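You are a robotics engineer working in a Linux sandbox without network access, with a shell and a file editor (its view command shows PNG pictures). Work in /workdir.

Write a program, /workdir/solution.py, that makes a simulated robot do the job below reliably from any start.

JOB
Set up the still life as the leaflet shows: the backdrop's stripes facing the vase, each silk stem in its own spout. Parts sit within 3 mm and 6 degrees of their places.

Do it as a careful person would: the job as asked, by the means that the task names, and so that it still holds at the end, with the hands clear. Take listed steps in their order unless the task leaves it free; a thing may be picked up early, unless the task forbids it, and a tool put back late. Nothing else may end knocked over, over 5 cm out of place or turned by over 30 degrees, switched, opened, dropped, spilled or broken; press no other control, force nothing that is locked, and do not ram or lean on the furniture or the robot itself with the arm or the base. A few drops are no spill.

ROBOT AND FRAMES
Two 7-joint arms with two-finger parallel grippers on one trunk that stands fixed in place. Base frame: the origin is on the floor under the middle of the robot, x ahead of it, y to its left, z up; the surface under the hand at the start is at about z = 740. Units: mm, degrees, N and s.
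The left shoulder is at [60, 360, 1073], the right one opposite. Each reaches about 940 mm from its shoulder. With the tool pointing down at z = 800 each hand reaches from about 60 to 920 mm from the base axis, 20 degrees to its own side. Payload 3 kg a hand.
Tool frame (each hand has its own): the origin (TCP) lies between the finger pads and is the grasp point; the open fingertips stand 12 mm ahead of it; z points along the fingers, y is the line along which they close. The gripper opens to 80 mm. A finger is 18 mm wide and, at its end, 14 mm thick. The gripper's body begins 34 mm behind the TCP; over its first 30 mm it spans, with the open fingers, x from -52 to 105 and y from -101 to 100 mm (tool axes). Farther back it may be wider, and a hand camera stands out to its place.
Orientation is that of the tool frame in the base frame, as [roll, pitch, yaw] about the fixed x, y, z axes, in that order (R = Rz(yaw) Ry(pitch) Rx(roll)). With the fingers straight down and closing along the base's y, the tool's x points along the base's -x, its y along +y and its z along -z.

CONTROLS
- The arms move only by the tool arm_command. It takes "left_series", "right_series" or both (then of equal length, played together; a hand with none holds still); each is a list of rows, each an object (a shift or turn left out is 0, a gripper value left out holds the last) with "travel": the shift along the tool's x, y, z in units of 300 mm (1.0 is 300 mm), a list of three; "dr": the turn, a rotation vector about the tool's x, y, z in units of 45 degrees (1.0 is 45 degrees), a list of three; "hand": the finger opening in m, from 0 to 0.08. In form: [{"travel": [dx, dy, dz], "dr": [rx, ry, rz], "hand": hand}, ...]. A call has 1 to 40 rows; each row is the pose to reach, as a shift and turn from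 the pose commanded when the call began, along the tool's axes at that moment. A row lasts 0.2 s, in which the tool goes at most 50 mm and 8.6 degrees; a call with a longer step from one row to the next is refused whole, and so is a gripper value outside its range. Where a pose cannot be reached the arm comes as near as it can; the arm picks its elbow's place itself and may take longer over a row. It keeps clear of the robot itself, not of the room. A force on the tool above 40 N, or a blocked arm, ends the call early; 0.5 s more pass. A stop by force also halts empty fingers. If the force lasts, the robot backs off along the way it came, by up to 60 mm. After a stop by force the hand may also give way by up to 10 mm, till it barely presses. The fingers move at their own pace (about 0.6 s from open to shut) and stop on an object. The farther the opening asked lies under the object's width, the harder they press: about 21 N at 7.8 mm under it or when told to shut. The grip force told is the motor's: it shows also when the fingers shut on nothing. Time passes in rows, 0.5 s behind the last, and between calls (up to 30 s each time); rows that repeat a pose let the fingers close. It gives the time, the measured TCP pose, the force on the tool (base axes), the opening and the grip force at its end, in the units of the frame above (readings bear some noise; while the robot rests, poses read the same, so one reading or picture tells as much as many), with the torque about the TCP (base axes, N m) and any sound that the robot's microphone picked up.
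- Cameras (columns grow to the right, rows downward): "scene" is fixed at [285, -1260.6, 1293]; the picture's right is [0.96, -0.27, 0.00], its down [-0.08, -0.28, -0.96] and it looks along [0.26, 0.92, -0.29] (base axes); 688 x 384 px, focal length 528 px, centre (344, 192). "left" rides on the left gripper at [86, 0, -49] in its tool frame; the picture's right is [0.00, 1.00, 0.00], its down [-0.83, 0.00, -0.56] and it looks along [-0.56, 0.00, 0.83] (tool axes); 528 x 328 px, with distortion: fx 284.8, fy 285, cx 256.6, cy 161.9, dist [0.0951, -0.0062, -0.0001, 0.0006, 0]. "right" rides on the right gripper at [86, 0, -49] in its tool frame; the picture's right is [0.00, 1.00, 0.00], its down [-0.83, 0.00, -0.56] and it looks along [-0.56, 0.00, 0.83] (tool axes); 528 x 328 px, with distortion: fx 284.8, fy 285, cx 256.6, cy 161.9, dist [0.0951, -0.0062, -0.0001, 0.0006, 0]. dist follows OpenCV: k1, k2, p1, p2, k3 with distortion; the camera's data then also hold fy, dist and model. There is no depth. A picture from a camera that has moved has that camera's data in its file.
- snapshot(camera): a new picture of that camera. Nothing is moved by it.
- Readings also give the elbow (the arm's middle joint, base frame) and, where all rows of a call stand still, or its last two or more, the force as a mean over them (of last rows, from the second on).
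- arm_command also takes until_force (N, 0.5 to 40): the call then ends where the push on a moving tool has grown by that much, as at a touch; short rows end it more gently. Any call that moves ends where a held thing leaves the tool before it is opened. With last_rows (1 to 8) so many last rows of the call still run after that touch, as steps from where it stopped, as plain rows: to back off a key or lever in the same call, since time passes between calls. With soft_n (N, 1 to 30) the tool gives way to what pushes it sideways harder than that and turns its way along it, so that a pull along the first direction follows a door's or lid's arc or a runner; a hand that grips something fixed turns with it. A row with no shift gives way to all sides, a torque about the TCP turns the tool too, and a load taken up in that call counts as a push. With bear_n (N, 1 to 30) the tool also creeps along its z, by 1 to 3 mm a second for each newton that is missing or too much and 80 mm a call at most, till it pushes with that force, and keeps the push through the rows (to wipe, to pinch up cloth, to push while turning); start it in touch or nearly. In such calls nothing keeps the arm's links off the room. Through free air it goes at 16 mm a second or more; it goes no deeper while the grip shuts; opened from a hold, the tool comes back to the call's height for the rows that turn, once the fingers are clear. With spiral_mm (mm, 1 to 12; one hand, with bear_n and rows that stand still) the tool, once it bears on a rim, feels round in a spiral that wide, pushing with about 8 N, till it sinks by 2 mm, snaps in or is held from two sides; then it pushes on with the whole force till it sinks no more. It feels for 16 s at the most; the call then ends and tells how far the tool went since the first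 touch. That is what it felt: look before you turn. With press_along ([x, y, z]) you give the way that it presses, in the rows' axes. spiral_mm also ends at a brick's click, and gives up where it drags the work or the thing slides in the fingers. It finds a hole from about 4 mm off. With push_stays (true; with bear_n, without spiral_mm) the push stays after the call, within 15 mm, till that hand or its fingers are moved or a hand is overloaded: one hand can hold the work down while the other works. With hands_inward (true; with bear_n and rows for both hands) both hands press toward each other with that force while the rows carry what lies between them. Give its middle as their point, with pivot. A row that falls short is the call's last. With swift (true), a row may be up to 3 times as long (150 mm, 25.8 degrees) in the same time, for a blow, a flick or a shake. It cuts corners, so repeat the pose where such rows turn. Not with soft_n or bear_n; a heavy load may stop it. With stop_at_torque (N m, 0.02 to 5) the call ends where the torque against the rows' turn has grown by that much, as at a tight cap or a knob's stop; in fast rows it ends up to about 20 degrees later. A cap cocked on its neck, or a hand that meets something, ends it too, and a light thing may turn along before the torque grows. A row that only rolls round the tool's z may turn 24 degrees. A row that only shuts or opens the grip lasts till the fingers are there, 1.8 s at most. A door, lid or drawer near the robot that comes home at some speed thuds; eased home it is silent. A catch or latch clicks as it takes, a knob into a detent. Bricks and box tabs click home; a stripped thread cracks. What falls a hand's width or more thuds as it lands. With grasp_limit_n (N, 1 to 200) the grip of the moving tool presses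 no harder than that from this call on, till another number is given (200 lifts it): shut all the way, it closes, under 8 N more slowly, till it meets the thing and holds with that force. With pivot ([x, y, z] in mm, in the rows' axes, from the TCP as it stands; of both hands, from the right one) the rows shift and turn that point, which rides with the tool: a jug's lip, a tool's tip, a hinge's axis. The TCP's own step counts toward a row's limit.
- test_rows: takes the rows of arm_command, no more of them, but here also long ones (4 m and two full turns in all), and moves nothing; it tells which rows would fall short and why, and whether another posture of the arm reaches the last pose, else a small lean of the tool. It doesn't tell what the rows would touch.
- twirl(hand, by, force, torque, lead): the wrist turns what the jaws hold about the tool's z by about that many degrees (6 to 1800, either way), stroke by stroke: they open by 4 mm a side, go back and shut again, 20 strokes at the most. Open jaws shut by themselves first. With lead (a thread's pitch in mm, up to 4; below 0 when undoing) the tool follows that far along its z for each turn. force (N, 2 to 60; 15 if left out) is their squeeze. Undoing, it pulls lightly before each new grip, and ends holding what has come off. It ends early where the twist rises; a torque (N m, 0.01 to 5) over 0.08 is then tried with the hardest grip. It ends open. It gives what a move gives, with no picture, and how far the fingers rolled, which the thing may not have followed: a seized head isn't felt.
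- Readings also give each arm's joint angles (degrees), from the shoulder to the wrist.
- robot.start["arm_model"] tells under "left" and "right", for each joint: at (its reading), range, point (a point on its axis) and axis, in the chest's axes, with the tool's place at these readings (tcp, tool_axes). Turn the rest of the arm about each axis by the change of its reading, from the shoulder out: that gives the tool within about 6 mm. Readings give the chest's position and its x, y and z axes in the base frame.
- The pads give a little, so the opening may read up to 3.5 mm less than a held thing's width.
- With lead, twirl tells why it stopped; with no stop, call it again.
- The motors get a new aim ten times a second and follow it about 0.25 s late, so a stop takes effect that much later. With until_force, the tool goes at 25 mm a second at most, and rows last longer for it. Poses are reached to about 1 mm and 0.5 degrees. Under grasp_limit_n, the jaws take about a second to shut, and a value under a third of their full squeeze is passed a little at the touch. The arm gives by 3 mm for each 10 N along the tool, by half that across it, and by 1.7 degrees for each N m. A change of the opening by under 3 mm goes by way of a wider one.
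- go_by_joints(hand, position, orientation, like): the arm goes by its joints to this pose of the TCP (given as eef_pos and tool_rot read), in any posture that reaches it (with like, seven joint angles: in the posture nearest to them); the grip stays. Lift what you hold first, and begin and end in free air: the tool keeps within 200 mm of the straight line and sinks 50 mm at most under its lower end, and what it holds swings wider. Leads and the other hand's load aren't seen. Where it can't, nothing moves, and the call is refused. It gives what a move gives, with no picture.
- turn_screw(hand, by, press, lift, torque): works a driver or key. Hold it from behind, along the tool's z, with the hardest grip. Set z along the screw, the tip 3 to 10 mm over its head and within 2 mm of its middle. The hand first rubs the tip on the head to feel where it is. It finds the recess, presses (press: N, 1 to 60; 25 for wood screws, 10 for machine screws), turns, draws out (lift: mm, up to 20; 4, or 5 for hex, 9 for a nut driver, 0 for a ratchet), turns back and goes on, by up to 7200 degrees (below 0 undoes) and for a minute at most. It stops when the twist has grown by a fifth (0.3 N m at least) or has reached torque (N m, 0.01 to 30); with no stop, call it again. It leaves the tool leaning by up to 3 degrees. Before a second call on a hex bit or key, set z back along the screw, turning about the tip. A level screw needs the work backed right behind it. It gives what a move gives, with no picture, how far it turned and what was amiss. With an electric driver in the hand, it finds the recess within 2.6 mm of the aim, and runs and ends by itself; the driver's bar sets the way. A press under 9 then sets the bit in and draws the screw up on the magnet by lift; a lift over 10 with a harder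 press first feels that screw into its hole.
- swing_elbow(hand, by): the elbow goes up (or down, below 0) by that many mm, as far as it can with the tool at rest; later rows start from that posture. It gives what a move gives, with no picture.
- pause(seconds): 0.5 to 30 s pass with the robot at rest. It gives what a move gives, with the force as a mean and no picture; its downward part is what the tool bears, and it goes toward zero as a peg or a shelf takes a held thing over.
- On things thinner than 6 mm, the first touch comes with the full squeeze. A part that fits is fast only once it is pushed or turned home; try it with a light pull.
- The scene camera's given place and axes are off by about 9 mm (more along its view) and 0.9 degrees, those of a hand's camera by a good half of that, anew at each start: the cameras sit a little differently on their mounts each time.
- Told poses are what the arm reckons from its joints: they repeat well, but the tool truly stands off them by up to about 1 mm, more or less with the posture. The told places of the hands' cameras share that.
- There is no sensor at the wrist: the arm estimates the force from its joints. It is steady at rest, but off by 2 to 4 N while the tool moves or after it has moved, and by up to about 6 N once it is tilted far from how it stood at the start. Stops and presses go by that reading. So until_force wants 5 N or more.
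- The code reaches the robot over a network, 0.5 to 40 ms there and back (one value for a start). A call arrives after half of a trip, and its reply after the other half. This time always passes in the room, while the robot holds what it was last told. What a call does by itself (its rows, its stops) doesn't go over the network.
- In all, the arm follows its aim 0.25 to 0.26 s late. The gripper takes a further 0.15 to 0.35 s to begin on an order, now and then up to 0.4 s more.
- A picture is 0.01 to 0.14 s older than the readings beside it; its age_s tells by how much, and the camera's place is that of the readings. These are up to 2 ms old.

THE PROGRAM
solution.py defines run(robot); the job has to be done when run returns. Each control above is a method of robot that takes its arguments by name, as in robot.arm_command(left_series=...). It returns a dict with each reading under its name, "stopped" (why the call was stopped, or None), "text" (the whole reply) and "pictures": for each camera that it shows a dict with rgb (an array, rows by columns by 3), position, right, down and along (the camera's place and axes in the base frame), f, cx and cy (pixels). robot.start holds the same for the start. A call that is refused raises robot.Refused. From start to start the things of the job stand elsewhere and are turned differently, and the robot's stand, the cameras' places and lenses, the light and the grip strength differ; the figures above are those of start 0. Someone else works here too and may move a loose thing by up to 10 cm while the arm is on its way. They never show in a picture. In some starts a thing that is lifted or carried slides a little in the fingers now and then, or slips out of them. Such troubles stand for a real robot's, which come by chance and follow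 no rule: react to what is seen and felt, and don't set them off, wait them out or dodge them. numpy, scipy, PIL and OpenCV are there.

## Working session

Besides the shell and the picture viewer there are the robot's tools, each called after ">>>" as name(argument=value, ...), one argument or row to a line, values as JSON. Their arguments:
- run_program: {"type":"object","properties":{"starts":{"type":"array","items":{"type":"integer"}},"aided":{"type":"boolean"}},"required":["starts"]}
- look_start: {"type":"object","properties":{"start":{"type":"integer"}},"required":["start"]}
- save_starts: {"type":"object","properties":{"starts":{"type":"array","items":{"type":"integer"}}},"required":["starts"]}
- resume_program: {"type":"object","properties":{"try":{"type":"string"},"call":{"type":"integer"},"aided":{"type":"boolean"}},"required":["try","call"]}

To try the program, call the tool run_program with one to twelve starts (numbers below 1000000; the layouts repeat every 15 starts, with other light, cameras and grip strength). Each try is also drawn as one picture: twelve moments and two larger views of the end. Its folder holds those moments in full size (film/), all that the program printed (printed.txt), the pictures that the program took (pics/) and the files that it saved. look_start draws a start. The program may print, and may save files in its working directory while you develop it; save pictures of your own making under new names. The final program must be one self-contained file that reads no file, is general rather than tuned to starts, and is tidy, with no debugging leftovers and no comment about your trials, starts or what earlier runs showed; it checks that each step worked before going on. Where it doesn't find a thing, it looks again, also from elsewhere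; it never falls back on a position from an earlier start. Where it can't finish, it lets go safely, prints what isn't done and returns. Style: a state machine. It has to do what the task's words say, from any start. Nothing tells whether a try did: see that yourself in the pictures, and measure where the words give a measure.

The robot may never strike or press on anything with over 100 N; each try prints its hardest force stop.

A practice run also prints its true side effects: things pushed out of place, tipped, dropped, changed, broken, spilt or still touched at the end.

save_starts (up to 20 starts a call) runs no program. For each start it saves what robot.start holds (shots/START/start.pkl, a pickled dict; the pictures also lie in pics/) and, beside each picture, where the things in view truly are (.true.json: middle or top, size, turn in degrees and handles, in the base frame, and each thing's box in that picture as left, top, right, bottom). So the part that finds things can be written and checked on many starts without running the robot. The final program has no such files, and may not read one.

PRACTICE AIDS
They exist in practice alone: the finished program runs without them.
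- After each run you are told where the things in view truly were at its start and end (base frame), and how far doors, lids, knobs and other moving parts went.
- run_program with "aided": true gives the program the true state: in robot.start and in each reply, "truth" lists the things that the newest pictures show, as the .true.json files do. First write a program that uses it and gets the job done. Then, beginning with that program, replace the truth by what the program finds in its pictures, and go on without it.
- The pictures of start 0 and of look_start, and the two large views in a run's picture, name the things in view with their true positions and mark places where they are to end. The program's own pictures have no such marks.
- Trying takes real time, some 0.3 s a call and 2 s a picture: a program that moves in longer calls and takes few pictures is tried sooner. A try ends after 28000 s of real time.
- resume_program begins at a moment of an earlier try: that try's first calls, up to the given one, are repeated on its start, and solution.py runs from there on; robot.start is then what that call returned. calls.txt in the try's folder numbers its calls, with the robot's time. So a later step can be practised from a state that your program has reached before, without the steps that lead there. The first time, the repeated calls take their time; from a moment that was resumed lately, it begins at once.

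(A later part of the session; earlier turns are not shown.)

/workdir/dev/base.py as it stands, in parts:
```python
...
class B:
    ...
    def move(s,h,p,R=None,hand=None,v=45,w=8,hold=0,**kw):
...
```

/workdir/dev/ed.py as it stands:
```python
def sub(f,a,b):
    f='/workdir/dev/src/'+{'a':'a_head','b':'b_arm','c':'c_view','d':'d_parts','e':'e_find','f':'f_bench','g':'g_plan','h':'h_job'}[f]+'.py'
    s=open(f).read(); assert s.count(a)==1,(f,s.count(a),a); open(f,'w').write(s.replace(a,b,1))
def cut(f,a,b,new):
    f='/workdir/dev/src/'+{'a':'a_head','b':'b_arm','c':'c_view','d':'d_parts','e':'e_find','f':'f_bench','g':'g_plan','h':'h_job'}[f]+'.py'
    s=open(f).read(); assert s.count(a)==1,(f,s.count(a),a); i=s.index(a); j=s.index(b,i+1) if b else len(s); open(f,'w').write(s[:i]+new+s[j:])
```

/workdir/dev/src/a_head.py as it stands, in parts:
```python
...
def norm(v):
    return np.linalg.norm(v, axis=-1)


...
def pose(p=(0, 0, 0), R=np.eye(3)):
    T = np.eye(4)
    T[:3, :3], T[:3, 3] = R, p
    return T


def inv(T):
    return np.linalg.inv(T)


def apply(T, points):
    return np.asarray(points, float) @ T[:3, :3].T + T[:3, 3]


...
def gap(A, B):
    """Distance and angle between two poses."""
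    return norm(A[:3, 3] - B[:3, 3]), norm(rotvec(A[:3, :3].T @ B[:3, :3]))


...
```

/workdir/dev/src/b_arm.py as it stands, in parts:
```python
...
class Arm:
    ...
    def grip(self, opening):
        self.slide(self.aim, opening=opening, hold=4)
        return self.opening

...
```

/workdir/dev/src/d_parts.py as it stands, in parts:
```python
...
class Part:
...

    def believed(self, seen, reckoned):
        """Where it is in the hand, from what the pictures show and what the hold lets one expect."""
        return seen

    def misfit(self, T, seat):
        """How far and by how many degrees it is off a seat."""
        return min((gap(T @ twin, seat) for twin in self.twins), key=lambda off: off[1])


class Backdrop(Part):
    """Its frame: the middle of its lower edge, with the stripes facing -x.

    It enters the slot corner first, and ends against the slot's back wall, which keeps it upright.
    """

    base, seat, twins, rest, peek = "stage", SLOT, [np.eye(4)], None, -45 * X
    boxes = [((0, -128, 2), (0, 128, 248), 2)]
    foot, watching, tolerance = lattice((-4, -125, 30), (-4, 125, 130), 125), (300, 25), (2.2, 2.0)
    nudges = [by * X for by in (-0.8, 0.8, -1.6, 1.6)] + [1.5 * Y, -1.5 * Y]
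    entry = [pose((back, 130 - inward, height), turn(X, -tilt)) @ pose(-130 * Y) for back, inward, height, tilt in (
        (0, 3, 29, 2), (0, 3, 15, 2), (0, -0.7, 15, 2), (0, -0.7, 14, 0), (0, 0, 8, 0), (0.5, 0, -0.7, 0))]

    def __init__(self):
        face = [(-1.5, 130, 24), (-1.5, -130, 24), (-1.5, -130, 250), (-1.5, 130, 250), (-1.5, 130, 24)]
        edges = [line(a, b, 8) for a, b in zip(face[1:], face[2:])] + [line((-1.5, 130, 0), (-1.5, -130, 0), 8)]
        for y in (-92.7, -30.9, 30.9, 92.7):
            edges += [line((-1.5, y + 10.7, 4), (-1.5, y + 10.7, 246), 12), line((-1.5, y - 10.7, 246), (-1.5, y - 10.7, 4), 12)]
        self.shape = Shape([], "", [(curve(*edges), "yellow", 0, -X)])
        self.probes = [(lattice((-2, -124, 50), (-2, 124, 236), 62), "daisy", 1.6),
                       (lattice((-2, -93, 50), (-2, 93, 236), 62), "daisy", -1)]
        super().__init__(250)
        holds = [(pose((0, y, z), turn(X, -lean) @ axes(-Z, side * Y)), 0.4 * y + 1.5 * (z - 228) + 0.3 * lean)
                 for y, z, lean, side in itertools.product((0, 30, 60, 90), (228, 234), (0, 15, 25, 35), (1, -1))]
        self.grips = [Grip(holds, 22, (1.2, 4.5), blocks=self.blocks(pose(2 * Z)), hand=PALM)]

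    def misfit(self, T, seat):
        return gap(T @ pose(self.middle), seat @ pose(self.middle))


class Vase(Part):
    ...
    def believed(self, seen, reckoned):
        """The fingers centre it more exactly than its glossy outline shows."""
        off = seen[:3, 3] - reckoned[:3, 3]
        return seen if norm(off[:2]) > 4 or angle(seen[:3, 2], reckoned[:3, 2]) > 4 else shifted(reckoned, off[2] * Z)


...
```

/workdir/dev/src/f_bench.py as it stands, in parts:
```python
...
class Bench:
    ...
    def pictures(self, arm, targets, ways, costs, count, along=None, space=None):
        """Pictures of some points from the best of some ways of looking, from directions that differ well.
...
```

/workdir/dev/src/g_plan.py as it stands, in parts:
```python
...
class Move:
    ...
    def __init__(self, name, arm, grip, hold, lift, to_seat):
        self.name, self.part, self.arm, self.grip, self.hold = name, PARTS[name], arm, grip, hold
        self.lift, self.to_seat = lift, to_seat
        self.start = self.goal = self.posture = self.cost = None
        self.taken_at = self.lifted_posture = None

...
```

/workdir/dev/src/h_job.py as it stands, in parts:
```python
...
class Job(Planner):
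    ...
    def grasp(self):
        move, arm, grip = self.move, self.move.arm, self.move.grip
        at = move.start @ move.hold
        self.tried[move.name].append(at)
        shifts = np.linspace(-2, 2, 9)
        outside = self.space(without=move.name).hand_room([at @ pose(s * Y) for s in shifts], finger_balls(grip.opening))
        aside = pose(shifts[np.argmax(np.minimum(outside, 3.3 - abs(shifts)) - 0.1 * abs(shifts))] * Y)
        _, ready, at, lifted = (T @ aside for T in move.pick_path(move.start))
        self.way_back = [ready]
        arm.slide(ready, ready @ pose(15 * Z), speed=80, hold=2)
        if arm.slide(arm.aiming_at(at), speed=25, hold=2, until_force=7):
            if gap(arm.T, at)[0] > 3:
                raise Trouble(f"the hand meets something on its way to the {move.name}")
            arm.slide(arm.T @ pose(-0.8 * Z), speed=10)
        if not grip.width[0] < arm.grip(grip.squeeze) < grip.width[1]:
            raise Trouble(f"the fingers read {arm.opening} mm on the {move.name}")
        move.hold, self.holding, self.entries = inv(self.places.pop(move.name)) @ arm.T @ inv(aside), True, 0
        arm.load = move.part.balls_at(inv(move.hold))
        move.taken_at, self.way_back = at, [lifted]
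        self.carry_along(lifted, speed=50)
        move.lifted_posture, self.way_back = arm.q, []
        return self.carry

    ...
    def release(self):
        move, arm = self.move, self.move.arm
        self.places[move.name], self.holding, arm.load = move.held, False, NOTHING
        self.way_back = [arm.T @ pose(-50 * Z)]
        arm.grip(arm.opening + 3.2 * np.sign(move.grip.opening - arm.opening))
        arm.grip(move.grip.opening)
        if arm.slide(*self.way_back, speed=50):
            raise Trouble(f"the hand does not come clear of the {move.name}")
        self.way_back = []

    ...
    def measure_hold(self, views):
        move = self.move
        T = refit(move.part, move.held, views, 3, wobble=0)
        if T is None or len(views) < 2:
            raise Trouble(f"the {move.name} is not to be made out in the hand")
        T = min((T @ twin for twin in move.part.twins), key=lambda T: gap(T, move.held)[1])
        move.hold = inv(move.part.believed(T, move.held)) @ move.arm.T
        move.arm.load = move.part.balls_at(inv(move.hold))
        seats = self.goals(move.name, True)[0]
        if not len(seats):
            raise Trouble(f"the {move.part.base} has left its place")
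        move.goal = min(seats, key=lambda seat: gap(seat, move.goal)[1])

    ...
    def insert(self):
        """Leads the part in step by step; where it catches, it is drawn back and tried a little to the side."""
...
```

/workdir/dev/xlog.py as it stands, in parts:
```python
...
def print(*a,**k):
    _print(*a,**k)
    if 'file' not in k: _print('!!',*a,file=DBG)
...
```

```bash
cd /workdir/dev; cat > /tmp/e7.py <<'EOF'
import sys; sys.path.insert(0,'/workdir/dev')
from ed import *
sub('d','''    def misfit(self, T, seat):
        return gap(T @ pose(self.middle), seat @ pose(self.middle))
''','''    def believed(self, seen, reckoned):
        """Across the card, the fingers tell as much as the pictures."""
        return seen @ pose(0.6 * apply(inv(seen) @ reckoned, 228 * Z) * X)

    def misfit(self, T, seat):
        """The slot holds its foot, so its lean tells best how far its middle is off."""
        off = inv(seat) @ T
        return max(norm(off[:3, 3] * [0.4, 0.5, 1]), abs(off[0, :3] @ self.middle)), gap(T, seat)[1]
''')
sub('d','(0, 0, 8, 0), (0.5, 0, -0.7, 0))]','(0, 0, 8, 0), (0, 0, -1.5, 0))]')
sub('d','''    It enters the slot corner first, and ends against the slot's back wall, which keeps it upright.
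''','''    It enters the slot corner first. The slot has play, so it has to be left balanced on its edge.
''')
sub('h','move.hold = inv(move.part.believed(T, move.held)) @ move.arm.T','move.hold = inv(move.part.believed(T, move.arm.T @ inv(move.reckoned))) @ move.arm.T')
sub('h','''        move.taken_at, self.way_back = at, [lifted]''','''        move.taken_at, move.reckoned, self.way_back = at, move.hold, [lifted]''')
sub('g','self.taken_at = self.lifted_posture = None','self.taken_at = self.reckoned = self.lifted_posture = None')
sub('h','''        arm.grip(arm.opening + 3.2 * np.sign(move.grip.opening - arm.opening))
        arm.grip(move.grip.opening)
''','''        for by in (3.2, 6.5):
            arm.grip(move.width + by * np.sign(move.grip.opening - move.width))
        arm.grip(move.grip.opening)
''')
EOF
echo; ./lg 027_start246 '^carry.*sprig' 75 190
```

```text
carry #375 t572 r712 cpu44 sprig right seat c232 o11 hold[-2.2 -2.2 61.] z[0.7 0.59 -0.4]
 . #376 swing right to [-170. 217. 180.] err1 extra+0.1 op3.9 
 . #377 swing right to [-234. 206. 240.] err2 extra+0.1 op3.9 
 . #378 swing right to [-226. 125. 179.] err1 extra+0.1 op3.9 
 . #379 swing right to [-285. 72. 166.] err1 extra-0.0 op3.9 
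 . #380 swing right to [-343. 63. 223.] err1 extra+0.1 op3.9 
 . #381 swing right to [-143. -122. 124.] err1 extra+0.3 op3.9 
 . #382 swing right to [-71. -114. 124.] err1 extra+0.1 op3.9 
 . #383 swing right to [-16. -127. 103.] err0 extra+0.1 op3.9 
 . #384 swing right to [-15. -112. 162.] err0 extra+0.1 op3.9 
 . #385 swing right to [-19. -107. 209.] err1 extra-0.0 op3.9 
align #385 t588 r729 cpu45 
 . view 95 left az-31 el10 eye [-190. 42. 168.]
 . view 96 left az-70 el22 eye [-83. 118. 211.]
 . view 97 right az63 el30 eye [-29. -167. 275.]
 . fit#101 lid v[95, 96, 97] sh0.71 met[85, 75, 7] d[0.2 -0.2 -0.] r[0. -0. 0.4] [-21.3 0.6 80.5] z[0. 0. 1.] y[-0.02 1. -0.]
 . fit#102 sprig v[95, 96] sh0.76 met[142, 74] d[1. 0.9 1.] r[0.3 -0.7 -0.2] [-19. -61.7 147.1] z[-0. -0.59 0.81] y[-0.01 0.81 0.59]
 . fit#103 sprig v[95, 96] sh0.76 met[142, 75] d[0. 0. 2.] r[0. -0. -0.] [-19. -61.7 147.1] z[-0.01 -0.59 0.81] y[-0.01 0.81 0.59]
 . #395 cmd right rows10 op3.9 F[-1.4, -1.0, 1.8] M[-0.15, 0.2, -0.17] 
 . view 98 left az-70 el22 eye [-83. 118. 211.]
 . view 99 right az64 el30 eye [-28. -153. 254.]
 . fit#105 lid v[98, 99] sh0.67 met[75, 12] d[0. -0. -0.] r[0. -0. 0.] [-21.3 0.6 80.5] z[0. 0. 1.] y[-0.02 1. -0.]
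 . fit#106 sprig v[98, 95] sh0.70 met[76, 119] d[-0.1 0. 0.2] r[-0.2 0. 6.3] [-20.3 -47.2 125.9] z[0.02 -0.58 0.81] y[-0.13 0.8 0.58]
 . fit#107 sprig v[98, 95] sh0.72 met[90, 108] d[-0.2 0.1 0.7] r[0.2 0.3 2.4] [-20.5 -47. 125.7] z[0.02 -0.58 0.81] y[-0.17 0.8 0.58]
 . #398 cmd right rows11 op3.9 F[-1.2, -0.2, 0.9] M[-0.16, 0.04, -0.39] 
 . view 100 left az-70 el22 eye [-83. 118. 211.]
 . view 101 right az59 el32 eye [-31. -152. 255.]
 . fit#109 lid v[100, 101] sh0.67 met[74, 13] d[0. -0. -0.] r[0. -0. 0.] [-21.3 0.6 80.5] z[0. 0. 1.] y[-0.02 1. -0.]
 . fit#110 sprig v[100, 95] sh0.75 met[83, 138] d[0.4 -0.1 0.] r[-0.1 -1. -8.1] [-19.3 -46.8 125.7] z[-0.01 -0.59 0.81] y[0.12 0.8 0.59]
 . fit#111 sprig v[100, 95] sh0.77 met[84, 137] d[0. 0. 1.] r[0. -0. -0.4] [-19.3 -46.8 125.7] z[-0.01 -0.59 0.81] y[0.13 0.8 0.59]
 . #401 cmd right rows11 op3.9 F[-1.3, -1.0, 1.5] M[-0.06, 0.25, -0.24] 
 . view 102 left az-70 el22 eye [-83. 118. 211.]
 . view 103 right az64 el30 eye [-28. -153. 254.]
 . fit#113 lid v[102, 103] sh0.66 met[74, 11] d[0. -0. -0.] r[0. -0. 0.] [-21.3 0.6 80.5] z[0. 0. 1.] y[-0.02 1. -0.]
 . fit#114 sprig v[102, 95] sh0.69 met[76, 116] d[-0.2 0. 0.4] r[-0.1 0.3 6.6] [-20.5 -47.2 125.9] z[0.02 -0.59 0.81] y[-0.13 0.8 0.58]
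 . fit#115 sprig v[102, 95] sh0.72 met[90, 109] d[-0.1 0.1 0.7] r[0.2 0.2 1.9] [-20.6 -47. 125.8] z[0.03 -0.59 0.81] y[-0.16 0.8 0.58]
 . #404 cmd right rows10 op3.9 F[-1.2, 0.3, 1.3] M[-0.22, 0.3, -0.34] 
 . view 104 left az-70 el22 eye [-83. 118. 211.]
 . view 105 right az60 el32 eye [-30. -152. 254.]
 . fit#117 lid v[104, 105] sh0.68 met[76, 15] d[-0. -0. -0.] r[0. -0. 0.] [-21.3 0.6 80.5] z[0. 0. 1.] y[-0.02 1. -0.]
 . fit#118 sprig v[104, 95] sh0.76 met[82, 138] d[0.7 -0.4 0.2] r[-0.3 -1.1 -7.2] [-20.1 -47.3 124.9] z[0. -0.58 0.81] y[0.1 0.81 0.58]
 . fit#119 sprig v[104, 95] sh0.76 met[91, 135] d[0. 0. 1.] r[0.2 -0. -1.2] [-20. -47.3 125.] z[0. -0.59 0.81] y[0.12 0.8 0.58]
!! align: the sprig does not come in line
recover #406 t613 r762 cpu48 
 . #407 cmd right rows5 op3.9 F[-1.6, 0.9, 1.2] M[-0.04, 0.17, -0.35] 
carry #407 t615 r764 cpu48 sprig right seat c232 o11 hold[-3.1 -2.8 60.2] z[0.7 0.59 -0.41]
 . #410 swing right to [-18. -108. 209.] err2 extra+0.1 op3.9 
align #410 t622 r770 cpu48 
 . view 106 left az-30 el10 eye [-189. 42. 168.]
 . view 107 left az-70 el22 eye [-83. 117. 211.]
 . view 108 right az64 el30 eye [-28. -168. 274.]
 . fit#121 lid v[106, 107, 108] sh0.70 met[86, 75, 7] d[0. -0.1 -0.] r[0. -0. -0.] [-21.3 0.5 80.5] z[0. 0. 1.] y[-0.02 1. -0.]
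 . fit#122 sprig v[106, 107] sh0.73 met[136, 74] d[-0.2 -0. 0.3] r[0.3 -0.4 -0.3] [-19.7 -61.9 145.7] z[0.01 -0.59 0.81] y[-0.02 0.81 0.59]
 . fit#123 sprig v[106, 107] sh0.74 met[137, 75] d[-0. 0. 2.] r[0. 0. -0.1] [-19.7 -61.8 145.7] z[0.01 -0.59 0.81] y[-0.01 0.81 0.59]
 . #420 cmd right rows10 op3.9 F[-0.6, 0.2, 0.9] M[-0.23, 0.16, -0.37] 
 . view 109 left az-70 el22 eye [-83. 117. 211.]
 . view 110 right az64 el30 eye [-28. -153. 254.]
 . fit#125 lid v[109, 110] sh0.64 met[70, 12] d[-0. -0. -0.] r[0. -0. 0.] [-21.3 0.5 80.5] z[0. 0. 1.] y[-0.02 1. -0.]
 . fit#126 sprig v[109, 106] sh0.69 met[72, 119] d[0.2 -0.2 0.4] r[-0.2 0. 6.2] [-20.2 -47.5 126.1] z[0.02 -0.59 0.81] y[-0.12 0.8 0.58]
 . fit#127 sprig v[109, 106] sh0.73 met[91, 109] d[-0.2 0.1 1.6] r[0.2 0.3 3.1] [-20.3 -47.2 125.8] z[0.02 -0.59 0.81] y[-0.17 0.79 0.58]
 . #423 cmd right rows11 op3.9 F[-1.4, -0.2, 0.9] M[-0.22, 0.21, -0.22] 
 . view 111 left az-70 el22 eye [-83. 117. 211.]
 . view 112 right az59 el32 eye [-30. -151. 256.]
 . fit#129 lid v[111, 112] sh0.65 met[71, 11] d[0. -0. -0.] r[0. -0. 0.] [-21.3 0.5 80.5] z[0. 0. 1.] y[-0.02 1. -0.]
 . fit#130 sprig v[111, 106] sh0.75 met[87, 138] d[0.8 -0.5 0.1] r[-0.3 -1.2 -8.2] [-19.2 -47.5 125.4] z[-0.01 -0.58 0.81] y[0.12 0.81 0.58]
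 . fit#131 sprig v[111, 106] sh0.74 met[85, 136] d[0. -0. 1.] r[0. -0. -0.5] [-19.2 -47.5 125.4] z[-0.01 -0.58 0.81] y[0.12 0.81 0.58]
 . #426 cmd right rows10 op3.9 F[-1.2, 0.6, 1.8] M[-0.26, 0.27, -0.33] 
 . view 113 left az-70 el22 eye [-83. 117. 211.]
 . view 114 right az64 el30 eye [-28. -152. 254.]
 . fit#133 lid v[113, 114] sh0.67 met[75, 12] d[-0. -0. -0.] r[0. -0. 0.] [-21.3 0.5 80.5] z[0. 0. 1.] y[-0.02 1. -0.]
 . fit#134 sprig v[113, 106] sh0.68 met[70, 123] d[-0.3 0.1 0.3] r[-0.2 0.1 5.3] [-20.6 -47.3 125.4] z[0.01 -0.58 0.81] y[-0.11 0.81 0.58]
 . fit#135 sprig v[113, 106] sh0.72 met[88, 109] d[-0.2 0.2 1.7] r[0.3 0.5 3.6] [-20.8 -47.1 125.3] z[0.02 -0.59 0.81] y[-0.17 0.8 0.58]
 . #429 cmd right rows11 op3.9 F[-1.5, -0.1, 0.9] M[-0.18, 0.12, -0.2] 
 . view 115 left az-70 el22 eye [-83. 117. 211.]
 . view 116 right az59 el32 eye [-31. -151. 255.]
```

```bash
cd /workdir/dev; ./lg 027_start242 '^insert.*sprig' 200 170 | grep -v '^ . view' | grep -v 'fit#.* lid' | head -100
```

```text
insert #562 t858 r1040 cpu57 sprig right seat c209 o11 hold[-1.4 -5.1 60.4] z[0.44 0.85 -0.29]
 . #563 cmd right rows23 op4.2 F[-1.4, -3.5, 4.1] M[-0.1, -0.15, 0.55] 
 . #564 cmd right rows5 op8.4 F[-0.4, -1.0, 1.0] M[-0.23, -0.14, 0.41] 
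 . #565 cmd right rows5 op11.3 F[-0.6, -1.2, 1.3] M[-0.26, -0.06, 0.44] 
 . #566 cmd right rows5 op11.3 F[0.1, -0.8, 1.1] M[-0.23, 0.01, 0.49] 
check #566 t868 r1054 cpu57 
 . fit#138 sprig_seated v[140, 141, 142] sh0.59 met[49, 145, 86] d[0.6 1. -1.1] r[3.9 -1.4 1.] [-19.6 -25.4 99.8] z[-0. -0.64 0.77] y[-0.05 0.77 0.64]
choose #578 t885 r1070 cpu58 
 . place sprig [-19.6 -25.4 99.8] z[-0. -0.64 0.77] y[-0.05 0.77 0.64] SEATED [2.4 4.3]
 . true silk leaf sprig [-18.4 -76.4 159.1] -87.0 40
inspect_part #578 t885 r1070 cpu59 fern left seat c99 o11 hold[-1.6 2.2 65.2] z[0.52 -0.75 -0.41]
 . fit#139 fern_seated v[143, 144] sh0.69 met[174, 118] d[0.4 -1.1 0.2] r[-0.1 -0.2 -2.3] [11.7 223.6 -10.8] z[-0.01 0. 1.] y[-0. 1. -0.]
fetch #585 t894 r1080 cpu59 fern left seat c100 o11 hold[-1.8 2.1 65.2] z[0.59 -0.7 -0.41]
 . #586 cmd left rows5 op10.7 F[-0.3, 0.5, -0.8] M[-0.15, -0.29, 0.07] 
 . fit#140 fern_seated v[143, 144, 145] sh0.65 met[177, 112, 107] d[-0.5 0.4 -0.1] r[-0.1 0.3 -1.4] [11.2 224. -10.9] z[-0.01 0. 1.] y[0.02 1. -0.]
grasp #590 t902 r1087 cpu60 
 . #591 cmd left rows4 op10.7 F[0.6, 0.4, -0.6] M[-0.1, -0.2, -0.12] 
 . #592 cmd left rows9 op10.7 F[0.1, 0.0, 1.1] M[0.03, -0.17, 0.13] 
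 . #593 cmd left rows5 op4.0 F[-0.7, -0.5, 1.1] M[0.03, -0.26, 0.24] 
 . #594 cmd left rows6 op4.0 F[0.2, 0.4, -3.4] M[-0.29, -0.33, 0.06] 
carry #594 t909 r1096 cpu60 fern left seat c100 o11 hold[-1.2 1.5 65.5] z[0.59 -0.7 -0.41]
 . #595 swing left to [-25. 112. 213.] err2 extra+0.0 op4.0 
align #595 t910 r1098 cpu60 
 . fit#142 fern v[146, 147] sh0.65 met[131, 70] d[-0.3 1.9 1.2] r[1.5 0.6 -1.5] [-23. 64.6 145.2] z[-0.01 0.57 0.82] y[0. 0.82 -0.57]
 . fit#143 fern v[146, 147] sh0.62 met[128, 65] d[0.1 0.1 2.] r[0.1 -0. -0.2] [-22.9 64.6 145.1] z[-0.01 0.57 0.82] y[0.01 0.82 -0.57]
 . #605 cmd left rows10 op4.0 F[0.9, -1.1, -1.3] M[-0.21, -0.58, 0.21] 
 . fit#146 fern v[149, 146] sh0.62 met[69, 126] d[0.8 0.3 -0.] r[0.4 -0.8 0.6] [-21.5 47.5 124.6] z[-0.03 0.58 0.81] y[-0.03 0.81 -0.58]
 . fit#147 fern v[149, 146] sh0.62 met[70, 126] d[0.1 0.1 1.9] r[0.1 -0.1 -0.1] [-21.4 47.6 124.5] z[-0.03 0.58 0.81] y[-0.03 0.81 -0.58]
insert #607 t927 r1124 cpu62 fern left seat c100 o11 hold[-2.3 0.8 64.5] z[0.6 -0.7 -0.39]
 . #608 cmd left rows23 op4.0 F[-0.5, 2.5, 2.1] M[-0.21, -0.45, 0.35] 
 . #609 cmd left rows5 op8.0 F[0.6, -0.2, -1.6] M[-0.2, -0.37, 0.3] 
 . #610 cmd left rows5 op10.9 F[0.7, -0.2, -1.3] M[-0.18, -0.42, 0.22] 
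 . #611 cmd left rows6 op10.9 F[1.9, -0.2, -1.6] M[-0.16, -0.4, 0.16] 
check #611 t938 r1142 cpu62 
 . fit#150 fern_seated v[151, 152, 153] sh0.54 met[103, 109, 73] d[-1.1 -1.2 -0.5] r[-4.2 -0.6 -6.8] [-21.6 27.8 99.7] z[-0.03 0.64 0.77] y[0.1 0.76 -0.64]
choose #621 t955 r1159 cpu63 
 . place fern [-21.6 27.8 99.7] z[-0.03 0.64 0.77] y[0.1 0.76 -0.64] [1.9 7.9]
 . true silk fern [-24.4 76.6 160.1] -105.0 40
inspect_part #621 t955 r1160 cpu63 fern right seat c68 o11 hold[-2.9 0. 66.6] z[0.98 0. -0.21]
 . fit#151 fern_seated v[154, 155] sh0.74 met[102, 75] d[0.3 -0.2 0.] r[-0. -0.5 -5.8] [-21.3 27.6 99.9] z[-0.04 0.64 0.77] y[0.2 0.75 -0.63]
fetch #627 t963 r1169 cpu64 fern right seat c74 o11 hold[-2.9 0. 66.6] z[0.98 0. -0.21]
 . #628 cmd right rows5 op11.3 F[-1.0, 0.5, 2.3] M[-0.33, 0.16, 0.09] 
 . fit#152 fern_seated v[154, 155, 156] sh0.76 met[105, 76, 85] d[-0. -0.7 -0.2] r[0. -0. -0.6] [-21.5 27. 100.2] z[-0.04 0.64 0.77] y[0.21 0.75 -0.62]
grasp #632 t972 r1178 cpu64 
 . #633 cmd right rows4 op11.3 F[-1.1, -3.0, 1.1] M[-0.3, 0.06, 0.57] 
 . #634 cmd right rows10 op11.3 F[-1.2, -0.9, 0.7] M[-0.41, 0.01, 0.38] 
 . #635 cmd right rows5 op3.8 F[-1.0, -0.5, 0.8] M[-0.31, 0.07, 0.41] 
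 . #636 cmd right rows6 op3.8 F[-1.5, -2.8, 0.3] M[0.02, 0.06, 0.56] 
carry #636 t980 r1187 cpu64 fern right seat c74 o11 hold[-3.2 -0.2 66.3] z[0.98 0. -0.21]
 . #637 swing right to [-103. 137. 205.] err1 extra+0.2 op3.8 
 . #638 swing right to [-24. 111. 213.] err2 extra+0.1 op3.8 
align #638 t982 r1190 cpu65 
 . fit#154 fern v[157, 158] sh0.50 met[43, 45] d[-1.3 -0.8 -0.1] r[-1.8 0.6 2.9] [-23.7 61.7 145.9] z[-0.01 0.61 0.79] y[-0.07 0.79 -0.61]
 . fit#155 fern v[157, 158] sh0.39 met[40, 42] d[-0.5 -1.7 1.3] r[-0.5 1. -0.] [-23.9 46.3 129.1] z[0.01 0.62 0.78] y[-0.07 0.78 -0.62]
 . #647 cmd right rows7 op3.8 F[-0.6, -1.1, 1.5] M[-0.23, 0.17, 0.41] 
 . fit#158 fern v[160, 157] sh0.33 met[35, 39] d[0.3 0.1 0.1] r[-0.8 -0.4 0.7] [-21.4 48. 125.9] z[-0.02 0.6 0.8] y[-0.03 0.8 -0.6]
 . fit#159 fern v[160, 157] sh0.37 met[40, 42] d[0.1 -0.5 1.6] r[0.7 0.2 0.1] [-21.3 46.7 125.1] z[-0.01 0.59 0.81] y[-0.03 0.81 -0.59]
insert #649 t993 r1211 cpu67 fern right seat c74 o11 hold[-3.2 0. 90.] z[0.98 -0.05 -0.2]
 . #650 cmd right rows23 op3.8 F[-0.8, -2.4, 2.3] M[-0.16, 0.18, 0.64] STOP row 22 (right hand): 
 . #651 cmd right rows12 op3.8 F[-0.8, -2.4, 1.7] M[-0.09, 0.16, 0.45] 
 . #652 cmd right rows22 op3.8 F[-1.2, -2.1, 2.9] M[-0.11, 0.32, 0.61] STOP row 22 (right hand): 
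 . #653 cmd right rows12 op3.8 F[0.1, -4.1, -0.4] M[-0.17, 0.06, 0.65] 
 . #654 cmd right rows22 op3.8 F[-0.2, -0.9, 1.7] M[-0.2, 0.23, 0.52] STOP row 21 (right hand): 
 . #655 cmd right rows12 op3.8 F[-0.4, -3.1, -0.6] M[-0.1, -0.17, 0.6] 
 . #656 cmd right rows22 op3.8 F[-0.3, -2.7, 1.8] M[-0.1, 0.28, 0.61] STOP row 22 (right hand): 
 . #657 cmd right rows12 op3.8 F[0.1, -2.1, 1.7] M[-0.16, 0.21, 0.37] 
 . #658 cmd right rows22 op3.8 F[-0.6, -3.5, 2.6] M[-0.29, 0.32, 0.75] 
 . #659 cmd right rows5 op7.6 F[-0.7, -3.0, 1.1] M[-0.11, 0.18, 0.58] 
 . #660 cmd right rows5 op11.5 F[-1.0, -2.8, 0.7] M[-0.12, 0.21, 0.55] 
 . #661 cmd right rows6 op11.5 F[0.6, -3.7, 0.6] M[-0.07, 0.07, 0.67] 
check #661 t1035 r1269 cpu67 
 . fit#162 fern_seated v[163, 164] sh0.03 met[2, 7] d[-1.5 -0.1 -1.] r[-0.1 -1.9 -0.6] [-23.9 24.7 98.1] z[-0.04 0.59 0.8] y[0.01 0.8 -0.59]
!! the fern is not where it should be
search #674 t1055 r1290 cpu68 
choose #674 t1055 r1291 cpu68 
search #674 t1055 r1291 cpu68 
choose #702 t1090 r1323 cpu69 
search #702 t1090 r1323 cpu69 
choose #731 t1127 r1358 cpu70 
search #731 t1127 r1358 cpu70 
choose #760 t1164 r1399 cpu71 
search #760 t1164 r1399 cpu71 
choose #789 t1201 r1435 cpu73 
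search #789 t1201 r1435 cpu73 
choose #818 t1238 r1472 cpu74 
search #818 t1238 r1472 cpu74 
choose #847 t1275 r1508 cpu75 
search #847 t1275 r1508 cpu75 
 . #858 swing left to err8 extra+0.4 op10.9 
choose #876 t1314 r1547 cpu76 
search #876 t1314 r1547 cpu76 
 . #900 swing right to err9 extra+0.8 op11.5 
choose #905 t1353 r1583 cpu77 
finish #905 t1353 r1583 cpu77 
!! Not in place: fern
```

```bash
cd /workdir; ls runs/027_start254/film; python3 -c "
from PIL import Image
im=Image.open('runs/027_start254/film.png'); print(im.size)"; ls start0 start0/pics; cat runs/027_start254/calls.txt | tail -3
```

```text
00_0s.png
01_46s.png
02_73s.png
03_117s.png
04_162s.png
05_203s.png
06_280s.png
07_347s.png
08_484s.png
09_669s.png
10_742s.png
11_830s.png
(1280, 1000)
start0:
pics

start0/pics:
000_left.json
000_left.png
000_right.json
000_right.png
000_scene.json
000_scene.png
528 829.4 s go_by_joints
529 830.4 s pause
530 830.4 s snapshot
```

View /workdir/runs/027_start254/film.png

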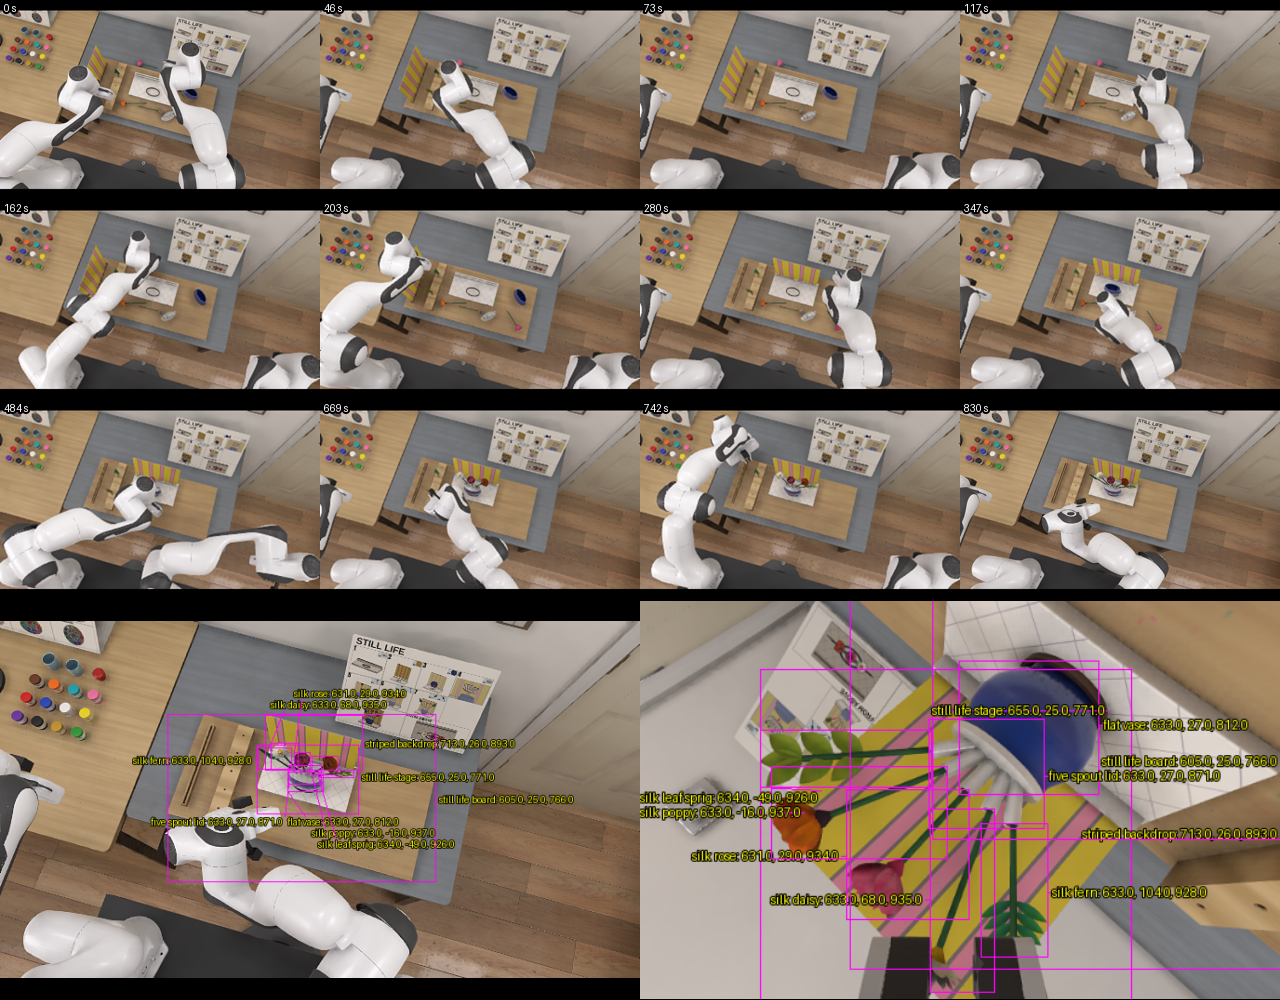

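```bash
cd /workdir/dev; ls; wc -l src/*.py; cat build.sh
```

```text
ba.py
base.py
build.sh
dv.py
ed.py
kin.py
layouts.pkl
lg
mont.py
ov.py
pl.py
src
src_old3
t1.py
t10.py
t11.py
t12.py
t13.py
t14.py
t15.py
t16.py
t2.py
t20.py
t21.py
t22.py
t23.py
t24.py
t25.py
t26.py
t27.py
t28.py
t29.py
t3.py
t30.py
t31.py
t4.py
t5.py
t6.py
t7.py
t8.py
t9.py
vis.py
x1.py
x10.py
x11.py
x2.py
x3.py
x4.py
x5.py
x6.py
x7.py
x8.py
x9.py
xbase.py
xlog.py
   109 src/a_head.py
   426 src/b_arm.py
   311 src/c_view.py
   289 src/d_parts.py
   187 src/e_find.py
   242 src/f_bench.py
   204 src/g_plan.py
   336 src/h_job.py
  2104 total
#!/bin/bash
# build.sh [extra file]: concatenates the sources into solution.py
cd /workdir/dev; if [ -n "$1" ]; then cat src/[a-y]_*.py "$@" > ../solution.py; else cat src/*.py > ../solution.py; fi; python3 -m py_compile ../solution.py; wc -l ../solution.py
```

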